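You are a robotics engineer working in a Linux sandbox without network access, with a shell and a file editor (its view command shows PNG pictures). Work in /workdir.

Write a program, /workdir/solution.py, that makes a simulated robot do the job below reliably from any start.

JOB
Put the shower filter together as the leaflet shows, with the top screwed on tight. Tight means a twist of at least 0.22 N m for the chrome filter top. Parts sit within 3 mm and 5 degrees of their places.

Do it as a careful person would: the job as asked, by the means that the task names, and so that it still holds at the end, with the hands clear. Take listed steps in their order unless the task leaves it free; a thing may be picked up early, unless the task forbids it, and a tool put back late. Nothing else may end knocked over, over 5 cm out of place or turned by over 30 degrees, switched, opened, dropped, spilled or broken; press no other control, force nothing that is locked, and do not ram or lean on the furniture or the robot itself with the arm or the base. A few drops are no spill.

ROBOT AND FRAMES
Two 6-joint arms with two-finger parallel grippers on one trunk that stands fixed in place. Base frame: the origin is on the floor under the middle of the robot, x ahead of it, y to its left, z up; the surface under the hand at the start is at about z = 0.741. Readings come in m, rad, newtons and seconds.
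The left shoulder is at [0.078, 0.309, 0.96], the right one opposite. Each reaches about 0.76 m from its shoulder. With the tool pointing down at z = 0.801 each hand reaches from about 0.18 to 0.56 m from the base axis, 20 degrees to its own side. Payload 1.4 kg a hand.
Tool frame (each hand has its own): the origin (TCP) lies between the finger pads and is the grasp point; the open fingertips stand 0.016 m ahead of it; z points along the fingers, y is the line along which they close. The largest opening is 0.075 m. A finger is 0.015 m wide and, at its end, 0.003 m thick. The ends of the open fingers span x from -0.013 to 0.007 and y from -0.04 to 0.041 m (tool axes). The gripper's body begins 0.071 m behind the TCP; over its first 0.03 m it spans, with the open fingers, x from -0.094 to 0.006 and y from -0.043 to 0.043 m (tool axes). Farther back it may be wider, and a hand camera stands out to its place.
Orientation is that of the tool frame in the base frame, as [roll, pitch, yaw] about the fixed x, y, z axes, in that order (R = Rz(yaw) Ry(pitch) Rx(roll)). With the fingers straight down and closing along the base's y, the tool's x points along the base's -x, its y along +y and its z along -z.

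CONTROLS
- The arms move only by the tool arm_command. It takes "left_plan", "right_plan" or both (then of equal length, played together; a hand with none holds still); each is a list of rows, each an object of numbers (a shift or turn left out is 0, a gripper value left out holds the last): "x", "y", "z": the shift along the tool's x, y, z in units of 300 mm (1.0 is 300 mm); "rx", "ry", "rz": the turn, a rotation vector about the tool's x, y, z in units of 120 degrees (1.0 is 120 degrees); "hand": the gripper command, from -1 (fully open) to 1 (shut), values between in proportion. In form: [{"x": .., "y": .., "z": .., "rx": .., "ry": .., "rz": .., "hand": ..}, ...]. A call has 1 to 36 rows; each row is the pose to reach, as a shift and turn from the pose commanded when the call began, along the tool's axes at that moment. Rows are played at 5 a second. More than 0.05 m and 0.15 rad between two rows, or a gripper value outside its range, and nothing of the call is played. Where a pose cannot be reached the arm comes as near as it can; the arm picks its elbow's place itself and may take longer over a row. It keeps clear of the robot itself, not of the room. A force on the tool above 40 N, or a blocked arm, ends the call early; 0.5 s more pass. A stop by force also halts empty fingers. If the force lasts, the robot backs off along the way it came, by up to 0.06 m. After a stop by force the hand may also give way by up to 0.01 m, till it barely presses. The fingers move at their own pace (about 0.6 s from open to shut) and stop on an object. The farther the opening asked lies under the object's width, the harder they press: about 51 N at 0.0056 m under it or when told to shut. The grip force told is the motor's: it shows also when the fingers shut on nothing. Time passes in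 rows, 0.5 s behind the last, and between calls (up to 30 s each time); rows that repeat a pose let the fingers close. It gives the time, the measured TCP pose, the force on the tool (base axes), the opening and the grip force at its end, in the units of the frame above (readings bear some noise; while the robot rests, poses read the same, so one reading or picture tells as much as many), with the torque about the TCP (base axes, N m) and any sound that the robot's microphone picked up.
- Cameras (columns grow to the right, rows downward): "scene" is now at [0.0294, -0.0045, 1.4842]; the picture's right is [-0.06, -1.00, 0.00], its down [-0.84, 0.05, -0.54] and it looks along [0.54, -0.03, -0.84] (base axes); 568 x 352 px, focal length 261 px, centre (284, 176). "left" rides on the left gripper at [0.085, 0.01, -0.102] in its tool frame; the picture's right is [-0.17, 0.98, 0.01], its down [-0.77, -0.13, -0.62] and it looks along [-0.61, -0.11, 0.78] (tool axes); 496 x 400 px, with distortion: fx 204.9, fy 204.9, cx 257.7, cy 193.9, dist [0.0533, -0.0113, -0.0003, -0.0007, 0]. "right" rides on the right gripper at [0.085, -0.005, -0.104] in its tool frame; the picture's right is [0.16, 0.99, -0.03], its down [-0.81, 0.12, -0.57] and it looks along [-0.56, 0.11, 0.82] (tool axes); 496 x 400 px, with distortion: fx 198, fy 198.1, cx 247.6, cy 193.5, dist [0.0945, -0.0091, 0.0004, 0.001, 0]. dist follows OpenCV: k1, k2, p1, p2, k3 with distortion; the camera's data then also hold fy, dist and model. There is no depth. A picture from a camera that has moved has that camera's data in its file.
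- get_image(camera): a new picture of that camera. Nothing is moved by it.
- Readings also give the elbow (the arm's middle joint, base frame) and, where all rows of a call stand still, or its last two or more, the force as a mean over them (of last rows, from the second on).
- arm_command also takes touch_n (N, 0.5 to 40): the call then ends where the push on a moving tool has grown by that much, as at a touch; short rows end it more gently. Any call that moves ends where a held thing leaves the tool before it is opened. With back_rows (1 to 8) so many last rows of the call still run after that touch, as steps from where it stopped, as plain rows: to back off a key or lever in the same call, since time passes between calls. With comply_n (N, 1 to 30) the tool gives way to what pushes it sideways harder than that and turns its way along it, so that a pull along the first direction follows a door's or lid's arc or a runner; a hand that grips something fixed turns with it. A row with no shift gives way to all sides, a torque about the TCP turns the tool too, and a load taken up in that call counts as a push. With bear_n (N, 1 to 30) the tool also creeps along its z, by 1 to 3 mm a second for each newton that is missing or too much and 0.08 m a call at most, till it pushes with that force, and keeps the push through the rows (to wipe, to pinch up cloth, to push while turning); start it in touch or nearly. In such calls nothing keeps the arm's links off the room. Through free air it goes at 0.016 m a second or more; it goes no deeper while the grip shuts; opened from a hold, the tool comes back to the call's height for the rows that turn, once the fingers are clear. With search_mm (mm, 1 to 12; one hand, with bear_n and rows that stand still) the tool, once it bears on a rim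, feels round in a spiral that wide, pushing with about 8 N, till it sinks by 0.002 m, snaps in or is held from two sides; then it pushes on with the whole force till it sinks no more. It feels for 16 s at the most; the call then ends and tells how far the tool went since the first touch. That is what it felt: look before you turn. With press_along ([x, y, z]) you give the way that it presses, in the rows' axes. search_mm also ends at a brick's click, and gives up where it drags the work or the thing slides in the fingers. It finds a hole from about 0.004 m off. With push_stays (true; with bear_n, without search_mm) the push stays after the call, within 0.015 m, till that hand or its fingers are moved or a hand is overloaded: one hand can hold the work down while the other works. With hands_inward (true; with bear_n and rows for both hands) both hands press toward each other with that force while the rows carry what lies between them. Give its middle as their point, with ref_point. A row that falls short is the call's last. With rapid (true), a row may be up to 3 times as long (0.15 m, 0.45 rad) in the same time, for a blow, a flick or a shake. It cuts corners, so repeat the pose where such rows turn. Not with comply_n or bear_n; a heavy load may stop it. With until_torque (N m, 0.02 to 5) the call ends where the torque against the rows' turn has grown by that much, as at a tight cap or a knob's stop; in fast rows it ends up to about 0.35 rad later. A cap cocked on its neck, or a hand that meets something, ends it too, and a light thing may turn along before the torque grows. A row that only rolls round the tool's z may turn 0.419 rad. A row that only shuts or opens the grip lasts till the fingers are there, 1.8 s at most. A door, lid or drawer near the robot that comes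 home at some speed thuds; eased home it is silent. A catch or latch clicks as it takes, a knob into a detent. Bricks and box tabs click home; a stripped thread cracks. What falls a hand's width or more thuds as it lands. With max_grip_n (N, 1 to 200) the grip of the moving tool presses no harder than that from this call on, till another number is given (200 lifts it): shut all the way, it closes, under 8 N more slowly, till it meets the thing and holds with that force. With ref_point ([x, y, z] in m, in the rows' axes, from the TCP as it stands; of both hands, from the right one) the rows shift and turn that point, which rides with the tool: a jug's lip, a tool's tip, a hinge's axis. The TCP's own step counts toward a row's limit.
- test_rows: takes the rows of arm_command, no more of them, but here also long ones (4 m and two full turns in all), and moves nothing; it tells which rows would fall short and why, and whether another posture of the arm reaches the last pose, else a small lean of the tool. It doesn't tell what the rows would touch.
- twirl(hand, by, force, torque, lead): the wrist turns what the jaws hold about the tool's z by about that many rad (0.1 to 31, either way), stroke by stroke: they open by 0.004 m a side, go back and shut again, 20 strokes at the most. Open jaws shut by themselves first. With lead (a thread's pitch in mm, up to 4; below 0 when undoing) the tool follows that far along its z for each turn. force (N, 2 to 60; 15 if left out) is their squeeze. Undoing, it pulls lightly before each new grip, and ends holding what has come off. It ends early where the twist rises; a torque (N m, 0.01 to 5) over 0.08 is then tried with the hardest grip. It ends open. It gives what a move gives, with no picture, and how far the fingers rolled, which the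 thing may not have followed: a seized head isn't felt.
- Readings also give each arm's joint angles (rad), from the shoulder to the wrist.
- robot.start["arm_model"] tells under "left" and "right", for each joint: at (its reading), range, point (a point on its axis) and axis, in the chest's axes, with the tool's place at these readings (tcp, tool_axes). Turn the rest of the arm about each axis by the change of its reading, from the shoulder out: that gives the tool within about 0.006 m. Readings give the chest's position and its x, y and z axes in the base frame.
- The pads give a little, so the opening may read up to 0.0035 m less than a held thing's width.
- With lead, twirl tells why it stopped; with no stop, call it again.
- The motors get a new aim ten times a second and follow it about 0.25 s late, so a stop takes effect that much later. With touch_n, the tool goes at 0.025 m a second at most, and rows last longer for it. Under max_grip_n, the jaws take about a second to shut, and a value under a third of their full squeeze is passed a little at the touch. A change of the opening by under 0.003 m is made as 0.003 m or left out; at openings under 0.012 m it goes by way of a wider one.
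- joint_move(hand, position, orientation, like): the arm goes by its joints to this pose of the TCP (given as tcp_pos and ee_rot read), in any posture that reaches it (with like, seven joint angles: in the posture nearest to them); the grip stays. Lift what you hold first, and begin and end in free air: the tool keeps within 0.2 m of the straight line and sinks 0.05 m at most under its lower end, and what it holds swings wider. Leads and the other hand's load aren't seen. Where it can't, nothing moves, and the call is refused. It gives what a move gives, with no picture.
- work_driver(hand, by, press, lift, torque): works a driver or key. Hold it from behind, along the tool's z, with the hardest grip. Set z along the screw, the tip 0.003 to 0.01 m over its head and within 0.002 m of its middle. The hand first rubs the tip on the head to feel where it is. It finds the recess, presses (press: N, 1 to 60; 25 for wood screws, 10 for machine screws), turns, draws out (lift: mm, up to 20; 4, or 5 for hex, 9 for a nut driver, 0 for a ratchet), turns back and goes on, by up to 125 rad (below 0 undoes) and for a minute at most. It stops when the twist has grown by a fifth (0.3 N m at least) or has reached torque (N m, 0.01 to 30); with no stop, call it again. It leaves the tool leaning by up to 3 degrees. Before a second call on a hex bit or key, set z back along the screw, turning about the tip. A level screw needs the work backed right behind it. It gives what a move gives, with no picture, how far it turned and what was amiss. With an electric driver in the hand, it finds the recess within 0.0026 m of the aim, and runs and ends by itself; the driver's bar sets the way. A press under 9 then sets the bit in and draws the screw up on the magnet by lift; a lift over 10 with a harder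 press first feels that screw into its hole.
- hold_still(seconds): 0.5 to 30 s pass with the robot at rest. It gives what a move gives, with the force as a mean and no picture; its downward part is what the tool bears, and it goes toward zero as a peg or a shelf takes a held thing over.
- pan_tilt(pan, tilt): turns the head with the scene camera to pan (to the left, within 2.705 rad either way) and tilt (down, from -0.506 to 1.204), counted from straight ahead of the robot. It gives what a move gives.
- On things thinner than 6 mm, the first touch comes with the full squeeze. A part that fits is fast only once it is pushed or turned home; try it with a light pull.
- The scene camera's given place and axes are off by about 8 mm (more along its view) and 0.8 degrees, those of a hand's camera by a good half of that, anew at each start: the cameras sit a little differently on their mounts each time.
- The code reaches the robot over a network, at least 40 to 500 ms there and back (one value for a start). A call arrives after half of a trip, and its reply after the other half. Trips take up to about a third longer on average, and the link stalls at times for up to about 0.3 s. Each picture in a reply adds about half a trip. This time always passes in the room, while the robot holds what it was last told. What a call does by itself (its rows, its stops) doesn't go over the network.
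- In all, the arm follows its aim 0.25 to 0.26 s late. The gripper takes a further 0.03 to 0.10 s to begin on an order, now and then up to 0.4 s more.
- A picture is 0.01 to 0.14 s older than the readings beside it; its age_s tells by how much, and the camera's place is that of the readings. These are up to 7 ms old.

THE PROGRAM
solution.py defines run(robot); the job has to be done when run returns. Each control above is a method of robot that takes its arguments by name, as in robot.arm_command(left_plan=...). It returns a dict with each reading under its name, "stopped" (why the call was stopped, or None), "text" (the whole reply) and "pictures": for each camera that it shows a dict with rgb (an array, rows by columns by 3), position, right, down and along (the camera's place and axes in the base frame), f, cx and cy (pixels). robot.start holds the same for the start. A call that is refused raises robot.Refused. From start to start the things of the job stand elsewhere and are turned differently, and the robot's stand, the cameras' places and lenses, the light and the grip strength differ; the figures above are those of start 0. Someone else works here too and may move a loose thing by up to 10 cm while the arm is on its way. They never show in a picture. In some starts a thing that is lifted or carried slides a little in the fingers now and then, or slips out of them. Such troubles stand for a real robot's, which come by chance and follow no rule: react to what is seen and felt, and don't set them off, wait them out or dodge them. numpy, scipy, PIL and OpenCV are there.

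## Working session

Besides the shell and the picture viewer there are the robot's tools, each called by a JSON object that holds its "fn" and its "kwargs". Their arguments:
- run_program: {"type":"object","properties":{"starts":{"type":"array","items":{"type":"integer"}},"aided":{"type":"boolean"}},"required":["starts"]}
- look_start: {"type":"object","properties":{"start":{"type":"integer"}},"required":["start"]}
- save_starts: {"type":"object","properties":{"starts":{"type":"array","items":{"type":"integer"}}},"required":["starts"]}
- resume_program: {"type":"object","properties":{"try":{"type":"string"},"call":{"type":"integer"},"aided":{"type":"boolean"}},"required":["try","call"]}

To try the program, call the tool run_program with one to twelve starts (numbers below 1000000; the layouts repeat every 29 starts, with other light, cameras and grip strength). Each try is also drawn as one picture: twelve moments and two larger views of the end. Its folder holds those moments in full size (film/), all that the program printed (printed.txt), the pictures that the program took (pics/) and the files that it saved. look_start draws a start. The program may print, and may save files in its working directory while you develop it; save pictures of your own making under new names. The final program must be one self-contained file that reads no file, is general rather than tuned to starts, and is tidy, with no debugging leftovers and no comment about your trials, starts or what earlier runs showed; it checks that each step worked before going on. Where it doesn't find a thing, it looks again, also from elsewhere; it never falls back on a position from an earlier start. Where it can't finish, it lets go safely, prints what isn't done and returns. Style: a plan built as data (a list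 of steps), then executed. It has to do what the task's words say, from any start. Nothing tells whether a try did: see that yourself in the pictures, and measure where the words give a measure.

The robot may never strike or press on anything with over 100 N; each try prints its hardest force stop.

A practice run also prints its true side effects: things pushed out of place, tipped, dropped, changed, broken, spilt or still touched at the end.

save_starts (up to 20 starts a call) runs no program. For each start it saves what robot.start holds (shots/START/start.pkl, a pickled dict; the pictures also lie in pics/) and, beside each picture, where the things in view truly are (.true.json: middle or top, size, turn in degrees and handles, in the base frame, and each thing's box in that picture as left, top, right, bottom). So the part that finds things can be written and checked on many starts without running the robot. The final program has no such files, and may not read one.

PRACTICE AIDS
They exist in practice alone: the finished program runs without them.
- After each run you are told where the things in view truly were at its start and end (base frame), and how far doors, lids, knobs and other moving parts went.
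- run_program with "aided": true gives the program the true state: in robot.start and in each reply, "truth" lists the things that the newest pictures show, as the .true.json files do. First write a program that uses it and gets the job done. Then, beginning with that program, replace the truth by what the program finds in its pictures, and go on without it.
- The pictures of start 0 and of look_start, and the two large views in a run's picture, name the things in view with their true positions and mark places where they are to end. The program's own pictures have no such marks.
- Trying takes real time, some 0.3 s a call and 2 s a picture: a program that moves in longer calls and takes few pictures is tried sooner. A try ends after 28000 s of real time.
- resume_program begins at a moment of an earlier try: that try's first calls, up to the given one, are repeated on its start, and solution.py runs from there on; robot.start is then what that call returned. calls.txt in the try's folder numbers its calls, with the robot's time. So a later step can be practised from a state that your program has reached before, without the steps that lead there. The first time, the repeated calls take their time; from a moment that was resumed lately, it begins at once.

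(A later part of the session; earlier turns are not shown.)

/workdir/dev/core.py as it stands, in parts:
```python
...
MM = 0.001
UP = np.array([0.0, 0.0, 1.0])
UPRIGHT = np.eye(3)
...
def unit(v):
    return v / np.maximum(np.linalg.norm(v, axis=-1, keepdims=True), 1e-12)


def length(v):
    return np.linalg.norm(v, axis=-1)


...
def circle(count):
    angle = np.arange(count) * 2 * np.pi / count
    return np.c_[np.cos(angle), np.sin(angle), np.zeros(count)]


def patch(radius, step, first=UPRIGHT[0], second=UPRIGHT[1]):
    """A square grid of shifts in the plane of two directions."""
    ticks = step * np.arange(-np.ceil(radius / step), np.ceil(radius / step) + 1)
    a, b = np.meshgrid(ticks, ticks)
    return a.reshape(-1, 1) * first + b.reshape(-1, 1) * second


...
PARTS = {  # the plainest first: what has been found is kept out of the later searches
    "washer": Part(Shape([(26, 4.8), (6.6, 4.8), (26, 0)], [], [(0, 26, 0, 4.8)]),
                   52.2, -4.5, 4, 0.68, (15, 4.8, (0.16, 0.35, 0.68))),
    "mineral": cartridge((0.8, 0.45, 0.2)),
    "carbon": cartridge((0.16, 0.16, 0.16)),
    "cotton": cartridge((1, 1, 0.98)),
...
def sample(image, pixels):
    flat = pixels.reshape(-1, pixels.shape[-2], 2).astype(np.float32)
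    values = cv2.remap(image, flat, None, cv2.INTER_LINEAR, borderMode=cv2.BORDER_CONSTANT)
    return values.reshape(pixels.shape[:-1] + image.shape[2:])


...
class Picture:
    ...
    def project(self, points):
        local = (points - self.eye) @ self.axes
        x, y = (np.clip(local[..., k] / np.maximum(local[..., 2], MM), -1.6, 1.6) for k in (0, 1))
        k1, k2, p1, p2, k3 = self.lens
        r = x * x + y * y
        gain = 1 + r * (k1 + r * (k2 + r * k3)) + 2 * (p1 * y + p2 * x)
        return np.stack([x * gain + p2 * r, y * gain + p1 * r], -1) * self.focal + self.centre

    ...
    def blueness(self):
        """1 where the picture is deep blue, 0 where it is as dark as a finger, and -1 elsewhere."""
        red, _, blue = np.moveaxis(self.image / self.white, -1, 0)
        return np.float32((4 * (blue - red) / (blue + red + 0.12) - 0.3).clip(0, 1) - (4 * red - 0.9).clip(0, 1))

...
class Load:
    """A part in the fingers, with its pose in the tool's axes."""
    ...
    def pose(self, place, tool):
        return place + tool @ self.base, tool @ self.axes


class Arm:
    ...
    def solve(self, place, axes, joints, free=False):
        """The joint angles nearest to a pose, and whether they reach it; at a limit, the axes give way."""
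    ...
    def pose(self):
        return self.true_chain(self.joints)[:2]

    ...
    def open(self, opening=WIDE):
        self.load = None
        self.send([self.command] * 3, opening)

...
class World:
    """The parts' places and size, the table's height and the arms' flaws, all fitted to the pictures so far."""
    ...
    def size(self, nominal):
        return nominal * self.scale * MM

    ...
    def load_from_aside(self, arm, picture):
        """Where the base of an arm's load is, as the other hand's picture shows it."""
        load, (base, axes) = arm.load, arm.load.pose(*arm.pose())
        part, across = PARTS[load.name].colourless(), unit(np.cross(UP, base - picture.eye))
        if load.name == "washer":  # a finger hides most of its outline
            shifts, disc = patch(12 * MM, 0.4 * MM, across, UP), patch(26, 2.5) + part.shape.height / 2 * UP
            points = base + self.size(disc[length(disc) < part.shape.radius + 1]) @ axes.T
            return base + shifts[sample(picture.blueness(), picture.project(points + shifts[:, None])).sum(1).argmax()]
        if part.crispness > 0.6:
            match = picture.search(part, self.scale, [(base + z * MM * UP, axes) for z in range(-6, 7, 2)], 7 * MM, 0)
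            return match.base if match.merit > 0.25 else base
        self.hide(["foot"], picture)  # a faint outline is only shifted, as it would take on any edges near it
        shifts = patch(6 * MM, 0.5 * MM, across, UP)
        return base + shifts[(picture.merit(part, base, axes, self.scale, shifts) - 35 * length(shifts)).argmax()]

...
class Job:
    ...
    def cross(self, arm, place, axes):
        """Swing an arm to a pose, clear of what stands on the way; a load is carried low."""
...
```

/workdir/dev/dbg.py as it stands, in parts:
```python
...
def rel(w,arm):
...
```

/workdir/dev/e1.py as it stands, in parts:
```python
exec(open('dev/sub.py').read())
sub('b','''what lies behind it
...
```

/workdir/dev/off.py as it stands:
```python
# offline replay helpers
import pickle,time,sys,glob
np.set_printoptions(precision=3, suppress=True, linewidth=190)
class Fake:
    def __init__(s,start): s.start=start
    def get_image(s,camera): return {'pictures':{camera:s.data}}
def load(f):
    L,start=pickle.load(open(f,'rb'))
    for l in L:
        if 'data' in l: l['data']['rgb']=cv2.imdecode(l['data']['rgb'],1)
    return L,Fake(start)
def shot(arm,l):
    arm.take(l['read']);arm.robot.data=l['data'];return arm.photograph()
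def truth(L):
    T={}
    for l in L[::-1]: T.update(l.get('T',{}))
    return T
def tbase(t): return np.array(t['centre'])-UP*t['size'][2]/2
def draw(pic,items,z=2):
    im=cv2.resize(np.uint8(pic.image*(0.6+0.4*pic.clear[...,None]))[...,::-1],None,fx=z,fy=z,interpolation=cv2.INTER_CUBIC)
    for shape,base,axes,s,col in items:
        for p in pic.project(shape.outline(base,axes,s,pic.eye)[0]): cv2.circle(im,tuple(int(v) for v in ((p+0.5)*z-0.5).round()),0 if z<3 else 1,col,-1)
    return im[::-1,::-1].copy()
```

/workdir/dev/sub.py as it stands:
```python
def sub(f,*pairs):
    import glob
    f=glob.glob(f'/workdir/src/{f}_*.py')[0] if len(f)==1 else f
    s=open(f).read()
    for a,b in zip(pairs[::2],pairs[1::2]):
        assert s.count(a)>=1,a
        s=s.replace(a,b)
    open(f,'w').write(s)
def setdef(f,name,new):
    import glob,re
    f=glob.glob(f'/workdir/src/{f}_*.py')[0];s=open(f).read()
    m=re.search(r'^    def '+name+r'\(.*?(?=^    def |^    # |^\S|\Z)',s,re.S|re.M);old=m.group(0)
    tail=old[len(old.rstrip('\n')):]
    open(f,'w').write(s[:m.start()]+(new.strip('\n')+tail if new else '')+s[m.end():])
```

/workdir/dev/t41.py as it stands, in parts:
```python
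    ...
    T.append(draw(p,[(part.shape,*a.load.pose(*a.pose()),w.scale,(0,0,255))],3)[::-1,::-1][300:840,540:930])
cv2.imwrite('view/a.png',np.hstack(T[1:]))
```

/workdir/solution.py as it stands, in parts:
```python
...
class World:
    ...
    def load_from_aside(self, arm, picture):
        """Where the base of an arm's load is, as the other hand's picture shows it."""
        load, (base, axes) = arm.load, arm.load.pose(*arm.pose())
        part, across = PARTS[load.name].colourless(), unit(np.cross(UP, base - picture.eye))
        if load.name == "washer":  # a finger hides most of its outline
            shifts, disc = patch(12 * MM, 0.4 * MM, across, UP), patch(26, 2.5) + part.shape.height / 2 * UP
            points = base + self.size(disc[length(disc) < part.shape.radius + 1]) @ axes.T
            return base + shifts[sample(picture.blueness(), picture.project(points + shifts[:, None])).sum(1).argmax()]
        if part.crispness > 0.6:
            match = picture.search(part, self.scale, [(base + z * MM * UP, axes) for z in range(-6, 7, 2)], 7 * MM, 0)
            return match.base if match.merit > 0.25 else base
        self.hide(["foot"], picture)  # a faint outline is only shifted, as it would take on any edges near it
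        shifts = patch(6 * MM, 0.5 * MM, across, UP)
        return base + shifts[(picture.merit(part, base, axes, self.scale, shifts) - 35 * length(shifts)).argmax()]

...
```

```bash
cd /workdir && sed -n 291,540p src/g_*.py; cat dev/taside.py
```

```text
    def note_level(self, name, level):
        """From now on the foot is known by its outline with this part on it, or with no level, without it."""
        self.levels = {other: at for other, at in {**self.levels, name: level}.items() if at is not None}
        shape = PARTS["foot"].shape
        for other, at in self.levels.items():
            shape = shape.carrying(PARTS[other].shape, at)
        bands = tuple(self.levels[other] + 11 for other in CARTRIDGES if "shell" in self.levels)
        self.world.parts["foot"] = replace(
            PARTS["foot"], shape=shape, crispness=0.4, width=54, fingertips=46, bands=bands)

    def level_seen(self, name, expected):
        """The level at which a part shows on the rod, or None."""
        known, rises = self.levels.get(name), np.arange(-8, ROD_TIP + 1 - expected, 0.5)
        self.note_level(name, expected)
        try:
            self.world.new_spot("foot", self.on_rod(0))
            picture = self.inspect("foot")
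        finally:
            self.note_level(name, known)
        merits = picture.merit(PARTS[name], self.on_rod(expected), UPRIGHT, self.world.scale,
                               self.world.size(rises)[:, None] * UP)
        self.note_level(name, expected + rises[merits.argmax()] if merits.max() > 0.3 else None)
        return self.levels.get(name)

    def gap_seen(self, picture, base, level):
        """The way from a load's base to a level of the rod, true across the line of sight; and that line."""
        near = np.diag(np.repeat([MM, 0.01], 3))
        foot = picture.fit(self.world.parts["foot"], self.on_rod(0), UPRIGHT, self.world.scale, near)
        goal = foot.base + self.world.size(level) * foot.axes[:, 2] if foot.merit > 0.55 else self.on_rod(level)
        return goal - base, base - picture.eye

    def gap(self, arm, level):
        """That way from both hands' cameras, which see the rod from two sides."""
        picture = self.world.look(arm)[1]
        own, own_ray = self.gap_seen(picture, arm.load.pose(*arm.pose())[0], level)
        picture = self.watch(self.other(arm), "foot")
        gap, ray = self.gap_seen(picture, self.world.load_from_aside(arm, picture), level)
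        across = np.cross(UP, own_ray)
        return gap + ray * ((own - gap) @ across) / (ray @ across)

    def shifted(self, arm, shift):
        return self.upright_at(arm, arm.load.pose(*arm.pose())[0] + shift)

    def align(self, arm, level):
        """Hold the load upright over the rod; gives the gap that is left."""
        gap = self.gap(arm, level)
        for attempt in range(8):
            place, axes = self.shifted(arm, gap)
            arm.swoop(place, axes)
            missing = place - arm.pose()[0]
            gap = self.gap(arm, level)
            arm.add_trim(missing - 0.4 * gap.clip(-2.5 * MM, 2.5 * MM))  # small gaps are partly chance
            if length(gap[:2]) < (0.6 + 0.1 * attempt) * MM and abs(gap[2]) < 3.5 * MM:
                break
        return gap

    def thread(self, arm):
        """Start the load onto the rod, or the shell over the cartridges; tells whether it slides freely."""
        name, other = arm.load.name, self.other(arm)
        mouth = self.seat("cartridge") if name == "shell" else ROD_TIP
        self.travel(arm, *self.upright_at(arm, self.on_rod(ROD_TIP + 28)))
        heading = other.heading(self.on_rod(0))
        self.cross(other, self.on_rod(0) + turn(heading * UP) @ [-0.16, 0, 0.14], tool_axes(heading, 0.35))
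        for attempt in range(4):
            arm.sink(8 * MM - self.align(arm, mouth + 5)[2] + self.world.size(5), pace=0.004)
            self.world.new_spot("foot", self.on_rod(0))
            gap = self.gap(arm, mouth)
            if length(gap[:2]) < 3.5 * MM < gap[2]:
                return True
            if name == "washer" and attempt and length(gap[:2]) < 1.3 * MM:
                return False  # its squeezed hole catches, and rounds out when let go
            arm.rise(0.035)
            self.world.new_spot("foot", self.on_rod(0))
        self.put(arm, SPARE_SPOTS)
        raise Setback(f"the {name} won't go on in this grip")

    def lower(self, arm):
        """Take the load down as far as it slides, the cup lets the fingers and the rod lets the palm."""
        (place, tool), axes = arm.pose(), self.shifted(arm, 0)[1]
        depth = min(arm.load.pose(place, tool)[0][2] - self.on_rod(self.seat(arm.load.name))[2],
                    (place + finger_outlines(arm.opening)[0] @ tool.T)[:, 2].min() - self.on_rod(CUP_RIM + 6)[2],
                    place[2] + 0.062 - self.on_rod(ROD_TIP)[2])
        for down in np.linspace(0, depth, 2 + int(abs(depth) / 0.012))[1:]:
            if arm.reach(place - down * UP, axes, pace=0.005)[2] < -5 * MM:
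                break

    # screwing

    def take_top(self):
        """Grip the top by its rim from straight above, with the wrist wound back."""
        arm = self.right
        axes = tool_axes(arm.heading(self.on_rod(0)), 0, -STROKE / 2)

        def place():
            return self.on_rod(self.levels["top"] + PARTS["top"].fingertips) - axes @ FINGERTIPS

        self.travel(arm, place() + 0.06 * UP, axes)
        self.watch(arm, "foot")
        arm.reach(place() + 0.02 * UP, axes, tries=2)
        self.watch(arm, "foot")
        self.close_in(arm, place(), axes)
        self.grip(arm, PARTS["top"].width, 200)

    def stroke(self):
        """Press on the top and turn it as far as the wrist goes; tells whether it still ran freely."""
        arm, twists, free = self.right, [0], True
        self.take_top()
        place, axes = arm.pose()
        while free and len(twists) <= 8:
            axes = arm.roll(place, axes, STROKE / 8, PRESS)
            twists.append(arm.twist())
            walked = (arm.pose()[0] - place) * [1, 1, 0]  # as a foot does that turns along
            free = min(twists[-2:]) < SNUG and length(walked) < 12 * MM
        self.let_go(arm)
        self.world.new_spot("foot", self.on_rod(0) + walked)
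        self.note_level("top", max(self.levels["top"] - 1, TOP_HOME))
        arm.rise(0.02)
        return free

    def hold_cup(self):
        """With the left hand, grip the cup of the filter that the right hand holds out."""
        arm, axes = self.left, tool_axes(-np.pi / 2, np.pi / 2 - TILT)
        base, stance = self.right.load.pose(*self.right.pose())
        for gap in (0.07, 0.05):
            arm.reach(base + self.world.size(19) * stance[:, 2] - gap * axes[:, 2], axes, 3 * MM, tries=2)
            match = arm.photograph().search(self.world.parts["foot"], self.world.scale, [(base, stance)], 0.015, 0.012)
            if match.merit < 0.45:
                raise Setback("the left hand doesn't see the filter")
            base, stance = match.base, match.axes
        self.close_in(arm, base + self.world.size(19) * stance[:, 2] - 3 * MM * axes[:, 2], axes)
        self.grip(arm, 60, 200)

    def leave_cup(self):
        self.let_go(self.left)
        place, axes = self.left.pose()
        self.left.move(place - 0.07 * axes[:, 2], axes)

    def wrench(self):
        """Turn the top against the other hand; tells whether it got tight before the hands came near each other."""
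        arm, twists = self.right, [0, 0]
        (place, axes), limit = arm.pose(), arm.joints[5] + 1.2
        while min(twists) < TIGHT and arm.joints[5] + arm.lag()[5] < limit:
            axes = arm.roll(place, axes, max(TIGHT + 0.1 - twists[1], 0) / WRISTS_STIFFNESS)
            twists = [twists[1], arm.twist()]
        arm.relax()
        return min(twists) >= TIGHT

    def thread_left(self):
        """How far the top is seen to be over the end of its thread, in mm."""
        self.note_level("top", self.level_seen("top", self.levels["top"]) or TOP_LOOSE)
        return self.levels["top"] - TOP_HOME

    # the steps of the plan

    def prepare(self):
        for arm in self.arms:
            arm.reset()
            arm.open()
            arm.photograph()

    def read_leaflet(self):
        for pan, tilt in ((0, 0.85), (0.3, 0.7), (-0.3, 0.7), (0.1, 0.55), (-0.1, 1.0)):
            self.robot.pan_tilt(pan=pan, tilt=tilt)
            order = cartridge_order(self.overview())
            if order:
                self.panels.update(zip((3, 4, 5), order))
                return
        raise Setback("the leaflet can't be read")

    def survey(self):
        self.search(PARTS, LOOKOUTS, thorough=True)
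        for name in PARTS:
            if self.spot(name).seen < 3:  # from one side, other edges can pass for a faint outline
                self.views_of(self.spot(name).base, [name])

    def place_foot(self):
        self.take_stock()
        self.stand(self.pick("foot"))

    def add(self, panel):
        self.take_stock()
        name = self.panels[panel]
        seat, lost = self.seat(name), not self.holder(name) and name not in self.world.spots
        if not lost or self.level_seen(name, seat) is None:
            arm = self.pick(name)
            if self.thread(arm):
                self.lower(arm)
            self.let_go(arm)
        level = self.level_seen(name, seat)
        if level is None or level > seat + 5:
            raise Setback(f"the {name} isn't in its place")
        self.note_level(name, seat)

    def run_down(self):
        stops = 0
        for _ in range(11):
            if not self.stroke():
                stops += 1
                if self.thread_left() <= 0.25 + 0.75 * stops:
                    return
        if self.thread_left() > 2.6:
            raise Setback("the top doesn't go down")

    def tighten(self):
        self.take_stock()
        arm = self.right
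        if not arm.load:
            self.stand_up_filter()
            self.take_top()
            arm.load = Load("foot", arm.opening, self.world.spots.pop("foot").base, UPRIGHT, *arm.pose())
            arm.rise(0.02)
        cup = np.r_[WORK_SPOTS[0], self.world.table + 0.052]
        axes = tool_axes(np.pi / 2, TILT, -0.7)
        arm.move(cup + self.world.size(19) * axes[:, 2] - axes @ arm.load.base + 0.01 * UP, axes)
        self.world.look(arm)
        beside = tool_axes(-np.pi / 2, np.pi / 2 - TILT)
        self.cross(self.left, cup - 0.1 * beside[:, 2], beside)
        self.hold_cup()
        tight = self.wrench()
        self.leave_cup()
        if not tight:
            with suppress(Setback):
                self.set_down()
            self.run_down()
            raise Setback("the top had farther to go")

    def set_down(self):
        if self.right.load:
            self.stand(self.right)
        self.stand_up_filter()
        if self.thread_left() > 2.6:
            raise Setback("the top isn't all the way down")

    def withdraw(self):
        for arm in self.arms:
            if arm.load:
                self.put(arm, SPARE_SPOTS)
            self.park(arm)

    def recover(self):
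        """After a setback, let go of whatever isn't being carried."""
        if length(self.left.pose()[0] - self.right.pose()[0]) < 0.13:
            self.leave_cup()
        self.busy.relax()
        if not self.busy.load:
            self.busy.open()


exec(open('dev/core.py').read());exec(open('dev/off.py').read());rng=np.random.default_rng(0);np.set_printoptions(precision=1);E={}
class A: pose=lambda s:(np.zeros(3),UPRIGHT)
for tag,n,C in pickle.load(open('dev/asides.pkl','rb')):
    for data,ft,old,t,tf,ax in C:
        if tf['tilt']: continue
        p=Picture(data);p.eye,p.axes,p.white=ft['eye'],ft['cam'],ft['white'];rel=np.subtract(t['centre'],tbase(tf))-UP*PARTS[n].shape.height/2*MM;b=ft['base']+rel*[1,1,0]+rel[2]*ft['axes'][:,2]
        ac=unit(np.cross(UP,b-p.eye));J=np.array([p.project(b+MM*e)-p.project(b) for e in(ac,UP)]).T;err=lambda x:np.linalg.solve(J,p.project(x)-p.project(b))
        a=A();a.load=Load(n,0,b+rng.uniform(-3,3,3)*MM,ax,*a.pose());w=World(());w.scale=ft['scale']
        o=p.eye+p.axes@old['cam'].T@(old['base']-old['eye'])
        E.setdefault(n,[]).append(np.r_[err(o),err(w.load_from_aside(a,p)) if n=='washer' else [0,0]])
for n,e in E.items(): e=np.array(e);print(n,len(e),'mean',e.mean(0),'sd',e.std(0),'min',e.min(0),'max',e.max(0))
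```

```bash
cd /workdir && export OMP_NUM_THREADS=1 && cat dev/build.sh && for r in "- 1" "+ 0" "+ 0.5" "+ 1" "+ 2"; do sed "s/part.shape.radius + 1\]/part.shape.radius $r]/" dev/core.py > dev/core_t.py; echo "r $r"; sed 's#dev/core.py#dev/core_t.py#' dev/taside.py > dev/taside_t.py; python3 dev/taside_t.py | grep washer; done
```

```text
cd /workdir; cat src/[a-h]_*.py > dev/core.py; cat dev/core.py dev/dbg.py > solution.py; python3 -m py_compile solution.py
r - 1
washer 128 mean [0.4 2.3 2.3 0.7] sd [1.6 2.3 1.  2.3] min [-1.6 -3.4 -1.5 -3.3] max [16.1 10.   5.1  8.8]
r + 0
washer 128 mean [0.4 2.3 1.1 1.2] sd [1.6 2.3 0.8 2.3] min [-1.6 -3.4 -1.5 -3. ] max [16.1 10.   4.   8.8]
r + 0.5
washer 128 mean [0.4 2.3 0.9 1.3] sd [1.6 2.3 0.8 2.3] min [-1.6 -3.4 -1.5 -2.6] max [16.1 10.   3.6  8.8]
r + 1
washer 128 mean [0.4 2.3 0.8 1.5] sd [1.6 2.3 0.8 2.2] min [-1.6 -3.4 -1.9 -2.6] max [16.1 10.   3.2  9.2]
r + 2
washer 128 mean [0.4 2.3 0.7 1.8] sd [1.6 2.3 0.8 2.2] min [-1.6 -3.4 -1.9 -2.2] max [16.1 10.   2.8  9.6]
```

```bash
cd /workdir && export OMP_NUM_THREADS=1 && cat > dev/taside2.py <<'E'
exec(open('dev/core.py').read());exec(open('dev/off.py').read());rng=np.random.default_rng(0);np.set_printoptions(precision=1,suppress=True,linewidth=200);E={}
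class A: pose=lambda s:(np.zeros(3),UPRIGHT)
ims=[]
for tag,n,C in pickle.load(open('dev/asides.pkl','rb')):
    if n!='washer': continue
    rows=[]
    for data,ft,old,t,tf,ax in C:
        if tf['tilt']: continue
        p=Picture(data);p.eye,p.axes,p.white=ft['eye'],ft['cam'],ft['white'];rel=np.subtract(t['centre'],tbase(tf))-UP*PARTS[n].shape.height/2*MM;b=ft['base']+rel*[1,1,0]+rel[2]*ft['axes'][:,2]
        ac=unit(np.cross(UP,b-p.eye));J=np.array([p.project(b+MM*e)-p.project(b) for e in(ac,UP)]).T;err=lambda x:np.linalg.solve(J,p.project(x)-p.project(b))
        a=A();a.load=Load(n,0,b+rng.uniform(-3,3,3)*MM,ax,*a.pose());w=World(());w.scale=ft['scale']
        o=p.eye+p.axes@old['cam'].T@(old['base']-old['eye']); nw=w.load_from_aside(a,p)
        rows.append(np.r_[err(o),err(nw)])
        if len(rows)==2:
            c=p.project(b).round().astype(int);im=np.asarray(data['rgb']);k=4;R=40
            cr=cv2.resize(cv2.getRectSubPix(im,(2*R+1,2*R+1),tuple(map(float,c))),None,fx=k,fy=k,interpolation=cv2.INTER_CUBIC)
            for bb,col in((b,(0,255,0)),(nw,(255,0,0))):
                for q in p.project(bb+(26*circle(30)+4.8*UP)@ax.T*w.scale*MM): cv2.circle(cr,tuple(((q-c+R+.5)*k).astype(int)),1,col,-1)
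            ims.append(cr)
    if rows: rows=np.array(rows);print(tag,'eye y %.2f'%p.eye[1],'old',rows[:,0],'new',rows[:,2])
ims=ims[:16];ims+=[ims[0]*0]*(-len(ims)%4)
cv2.imwrite('view/a.png',np.vstack([np.hstack(ims[i:i+4]) for i in range(0,len(ims),4)])[...,::-1])
E
python3 dev/taside2.py
```

```text
044_start18 eye y 0.21 old [ 0.3  0.   0.2 -0.1] new [1.3 0.6 1.4 0.4]
044_start19 eye y 0.22 old [-0.2  0.4  0.1  0.7] new [0.7 1.5 0.8 1.3]
044_start20 eye y 0.21 old [-0.4  0.5  0.2 -0.7] new [0.5 0.9 1.6 0.7]
044_start21 eye y 0.21 old [0.4 0.6 0.2 0.4] new [0.6 0.8 1.  0.8]
044_start25 eye y 0.21 old [-0.6 -0.7 -0.5  0.1] new [0.2 0.2 0.7 0.3]
044_start26 eye y 0.21 old [0.3 0.7 0.1 0.5] new [0.8 1.6 1.  1.8]
044_start27 eye y 0.22 old [0.2 0.2 0.2 0.4] new [1.4 1.3 0.4 0.9]
044_start28 eye y 0.21 old [-0.5  2.4  1.4  2.6] new [ 0.1  0.2 -0.7  0.7]
045_start0 eye y 0.21 old [2.  1.5 0.6 1.3] new [-0.2  0.2  0.2 -0.4]
045_start1 eye y 0.21 old [-0.4 -0.8 -0.4 -0.8] new [1.2 0.7 1.2 0.1]
045_start18 eye y 0.21 old [ 0.  -0.1  0.2  0.2] new [1.  0.6 1.2 0.5]
045_start28 eye y 0.21 old [1.5 0.8 1.7 2.5] new [ 0.1 -1.2 -0.3  0.6]
046_start2 eye y 0.22 old [0.2 0.2 0.5 0.2] new [1.2 0.7 0.8 0.6]
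046_start3 eye y 0.20 old [ 0.5  0.2 -0.2 -0. ] new [1.3 1.1 0.2 0.6]
046_start4 eye y 0.22 old [ 0.1 -0.8  0.1  0. ] new [0.6 0.3 1.  1. ]
046_start5 eye y 0.21 old [ 0.2  0.3  0.8 -0.2] new [1.9 1.6 1.1 0.4]
046_start6 eye y 0.21 old [ 1.4 -0.3 -0.2  0.1] new [0.9 0.4 0.5 0.5]
046_start7 eye y 0.21 old [ 0.   0.5  0.2 -0.7] new [1.6 1.3 1.3 0.6]
046_start8 eye y 0.21 old [-0.8 -1.  -1.6 -1.6] new [-0.4 -0.8 -1.2 -1.8]
046_start9 eye y 0.22 old [-0.4 -0.2 -0.4  0.8] new [0.6 1.  0.8 1.8]
047_start10 eye y 0.20 old [ 1.4  0.3  0.2 -0.1] new [-0.5  0.3  0.7 -0.1]
047_start11 eye y 0.21 old [16.1 -0.4  0.2 -0.4] new [ 1.   0.6  0.5 -0.1]
047_start12 eye y 0.21 old [0.3 0.2 0.3 0.5] new [1.1 1.  1.3 1.8]
047_start13 eye y 0.20 old [-0.5 -0.5  0.4 -0.5] new [1.2 0.2 1.  0.1]
047_start14 eye y 0.21 old [0.7 1.6 0.7 0.8] new [1.2 2.7 1.6 1.5]
047_start15 eye y 0.22 old [0.  0.9 0.1 0.2] new [0.6 2.4 0.9 0.9]
047_start16 eye y 0.21 old [-0.1 -0.2 -0.8 -0.1] new [ 0.5  0.4 -0.4  0.7]
047_start17 eye y 0.22 old [-0.4 -0.5 -0.5 -0.4] new [0.7 0.7 0.6 0.9]
055_start1018 eye y 0.21 old [0.5 0.9 0.6 0.7] new [1.2 2.  2.  2.3]
055_start1027 eye y 0.21 old [0.7 2.  1.1 0.3] new [1.1 2.4 2.  1.2]
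055_start1041 eye y 0.20 old [ 2.9  3.3  0.1 -0.6] new [1.8 1.6 2.4 0. ]
055_start1043 eye y 0.21 old [-0.   0.   1.5  2. ] new [-0.7  0.6  0.6 -0.1]
```

View /workdir/view/a.png

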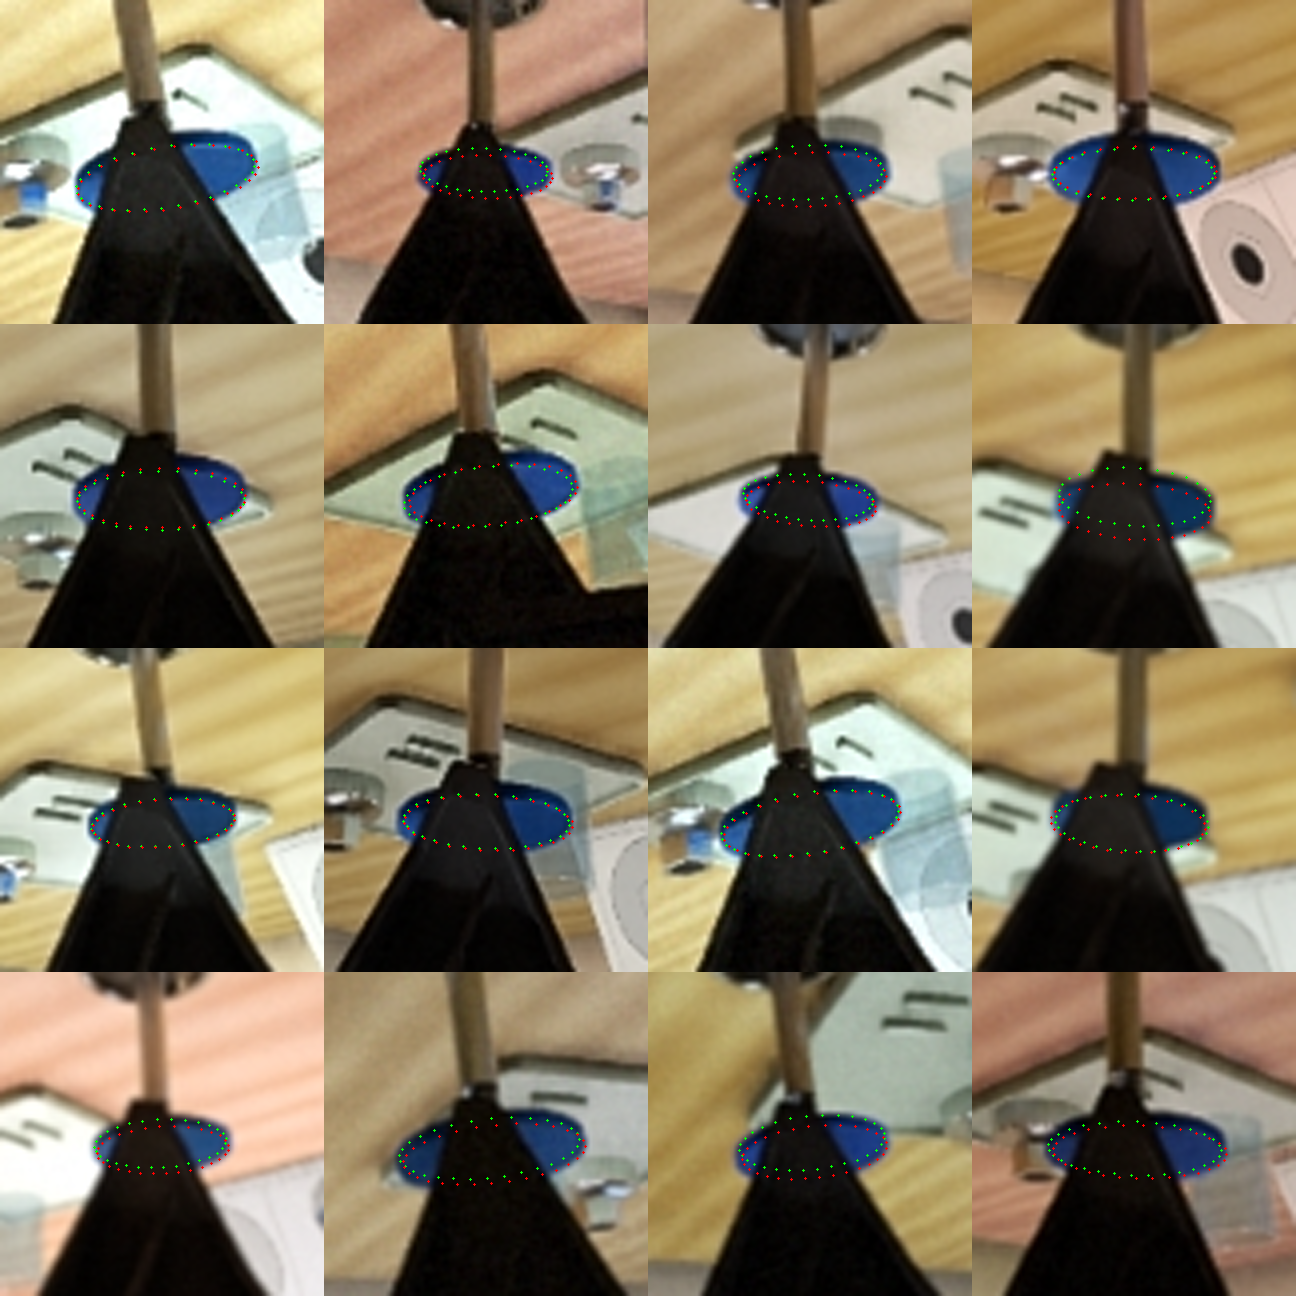

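```bash
cd /workdir && export OMP_NUM_THREADS=1 && cat > dev/taside3.py <<'E'
exec(open('dev/core.py').read());exec(open('dev/off.py').read());rng=np.random.default_rng(0);np.set_printoptions(precision=2,suppress=True,linewidth=200);E={}
def est(w,p,base,axes,dr,k,blue):
    across=unit(np.cross(UP,base-p.eye))
    shifts,disc=patch(12*MM,0.4*MM,across,UP),patch(26,2.5)
    disc=disc[length(disc)<26+dr]@axes.T
    away=np.cross(across,UP)
    if k=='step': disc=disc+np.outer(np.where(disc@away>0,4.8,0),UP)
    else: disc=disc+np.outer(2.4+k*disc@away,UP)
    points=base+w.size(disc)
    return base+shifts[sample(blue,p.project(points+shifts[:,None])).sum(1).argmax()]
for tag,n,C in pickle.load(open('dev/asides.pkl','rb')):
    if n!='washer': continue
    for data,ft,old,t,tf,ax in C:
        if tf['tilt']: continue
        p=Picture(data);p.eye,p.axes,p.white=ft['eye'],ft['cam'],ft['white'];rel=np.subtract(t['centre'],tbase(tf))-UP*PARTS[n].shape.height/2*MM;b=ft['base']+rel*[1,1,0]+rel[2]*ft['axes'][:,2]
        ac=unit(np.cross(UP,b-p.eye));J=np.array([p.project(b+MM*e)-p.project(b) for e in(ac,UP)]).T;err=lambda x:np.linalg.solve(J,p.project(x)-p.project(b))
        b0=b+rng.uniform(-3,3,3)*MM;w=World(());w.scale=ft['scale'];blue=p.blueness()
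        for dr in (0,1,2):
            for k in (0,0.1,0.15,0.2,0.25,'step'):
                E.setdefault((dr,k),[]).append(err(est(w,p,b0,ax,dr,k,blue)))
for n,e in E.items(): e=np.array(e);print(n,len(e),'mean',e.mean(0),'sd',e.std(0),'min',e.min(0),'max',e.max(0))
E
python3 dev/taside3.py
```

```text
(0, 0) 128 mean [1.02 1.23] sd [0.85 2.28] min [-1.39 -3.25] max [3.56 8.63]
(0, 0.1) 128 mean [0.55 2.3 ] sd [0.82 2.19] min [-1.8  -1.68] max [2.83 9.86]
(0, 0.15) 128 mean [0.18 2.77] sd [0.75 2.2 ] min [-2.01 -1.09] max [2.02 9.86]
(0, 0.2) 128 mean [0.02 3.26] sd [0.73 2.26] min [-2.28 -0.69] max [ 2.35 10.28]
(0, 0.25) 128 mean [-0.    3.94] sd [0.76 2.34] min [-2.02 -0.69] max [ 2.44 11.51]
(0, 'step') 128 mean [0.34 2.46] sd [0.8  2.21] min [-2.19 -1.48] max [2.35 9.86]
(1, 0) 128 mean [0.69 1.64] sd [0.77 2.23] min [-1.79 -2.28] max [2.75 9.45]
(1, 0.1) 128 mean [0.21 2.54] sd [0.78 2.19] min [-2.59 -1.29] max [ 2.02 10.28]
(1, 0.15) 128 mean [0.03 3.04] sd [0.73 2.22] min [-2.6  -1.28] max [ 2.02 10.69]
(1, 0.2) 128 mean [0.01 3.73] sd [0.76 2.28] min [-2.6  -0.69] max [ 2.03 11.1 ]
(1, 0.25) 128 mean [-0.01  4.54] sd [0.76 2.31] min [-2.21 -0.69] max [ 2.44 11.93]
(1, 'step') 128 mean [0.19 2.66] sd [0.8  2.25] min [-2.2  -1.29] max [ 2.35 10.28]
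(2, 0) 128 mean [0.73 1.95] sd [0.92 2.21] min [-2.19 -2.08] max [2.84 9.45]
(2, 0.1) 128 mean [0.02 2.78] sd [0.9  2.24] min [-2.42 -1.28] max [ 2.43 10.28]
(2, 0.15) 128 mean [0.   3.44] sd [1.02 2.41] min [-2.35 -1.28] max [ 2.84 11.1 ]
(2, 0.2) 128 mean [0.14 4.43] sd [1.08 2.48] min [-2.19 -1.48] max [ 3.17 11.51]
(2, 0.25) 128 mean [0.19 5.58] sd [1.07 2.53] min [-2.19 -0.69] max [ 3.18 13.17]
(2, 'step') 128 mean [0.25 3.11] sd [1.11 2.36] min [-2.57 -1.09] max [ 3.66 11.1 ]
```

```bash
cd /workdir && export OMP_NUM_THREADS=1 && python3 - <<'E'
exec(open('dev/sub.py').read())
sub('f','''            shifts, disc = patch(12 * MM, 0.4 * MM, across, UP), patch(26, 2.5) + part.shape.height / 2 * UP
            points = base + self.size(disc[length(disc) < part.shape.radius + 1]) @ axes.T
''','''            shifts, disc = patch(12 * MM, 0.4 * MM, across, UP), patch(part.shape.radius, 2.5) @ axes.T
            rise = part.shape.height / 2 + 0.12 * disc @ np.cross(across, UP)  # near lower edge to far upper edge
            points = base + self.size(disc + np.outer(rise, UP))[length(disc) < part.shape.radius + 1]
''')
E
sh dev/build.sh && python3 dev/taside.py | grep washer; awk 'length>120' src/*.py; cat src/[a-h]_*.py > solution.py; python3 -m py_compile solution.py && cp solution.py dev/final_v2.py; python3 -m pyflakes solution.py 2>&1 | head; for s in 2056 2058 2042 2044 2045 2046 2047 2057 2030 2033 2037 2040; do echo -n "$s:$((s%29)) "; done
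```

```text
washer 128 mean [0.4 2.3 0.1 2.7] sd [1.6 2.3 0.8 2.2] min [-1.6 -3.4 -2.3 -1. ] max [16.1 10.   2.3 10. ]
python3.13: No module named pyflakes
2056:26 2058:28 2042:12 2044:14 2045:15 2046:16 2047:17 2057:27 2030:0 2033:3 2037:7 2040:10 
```

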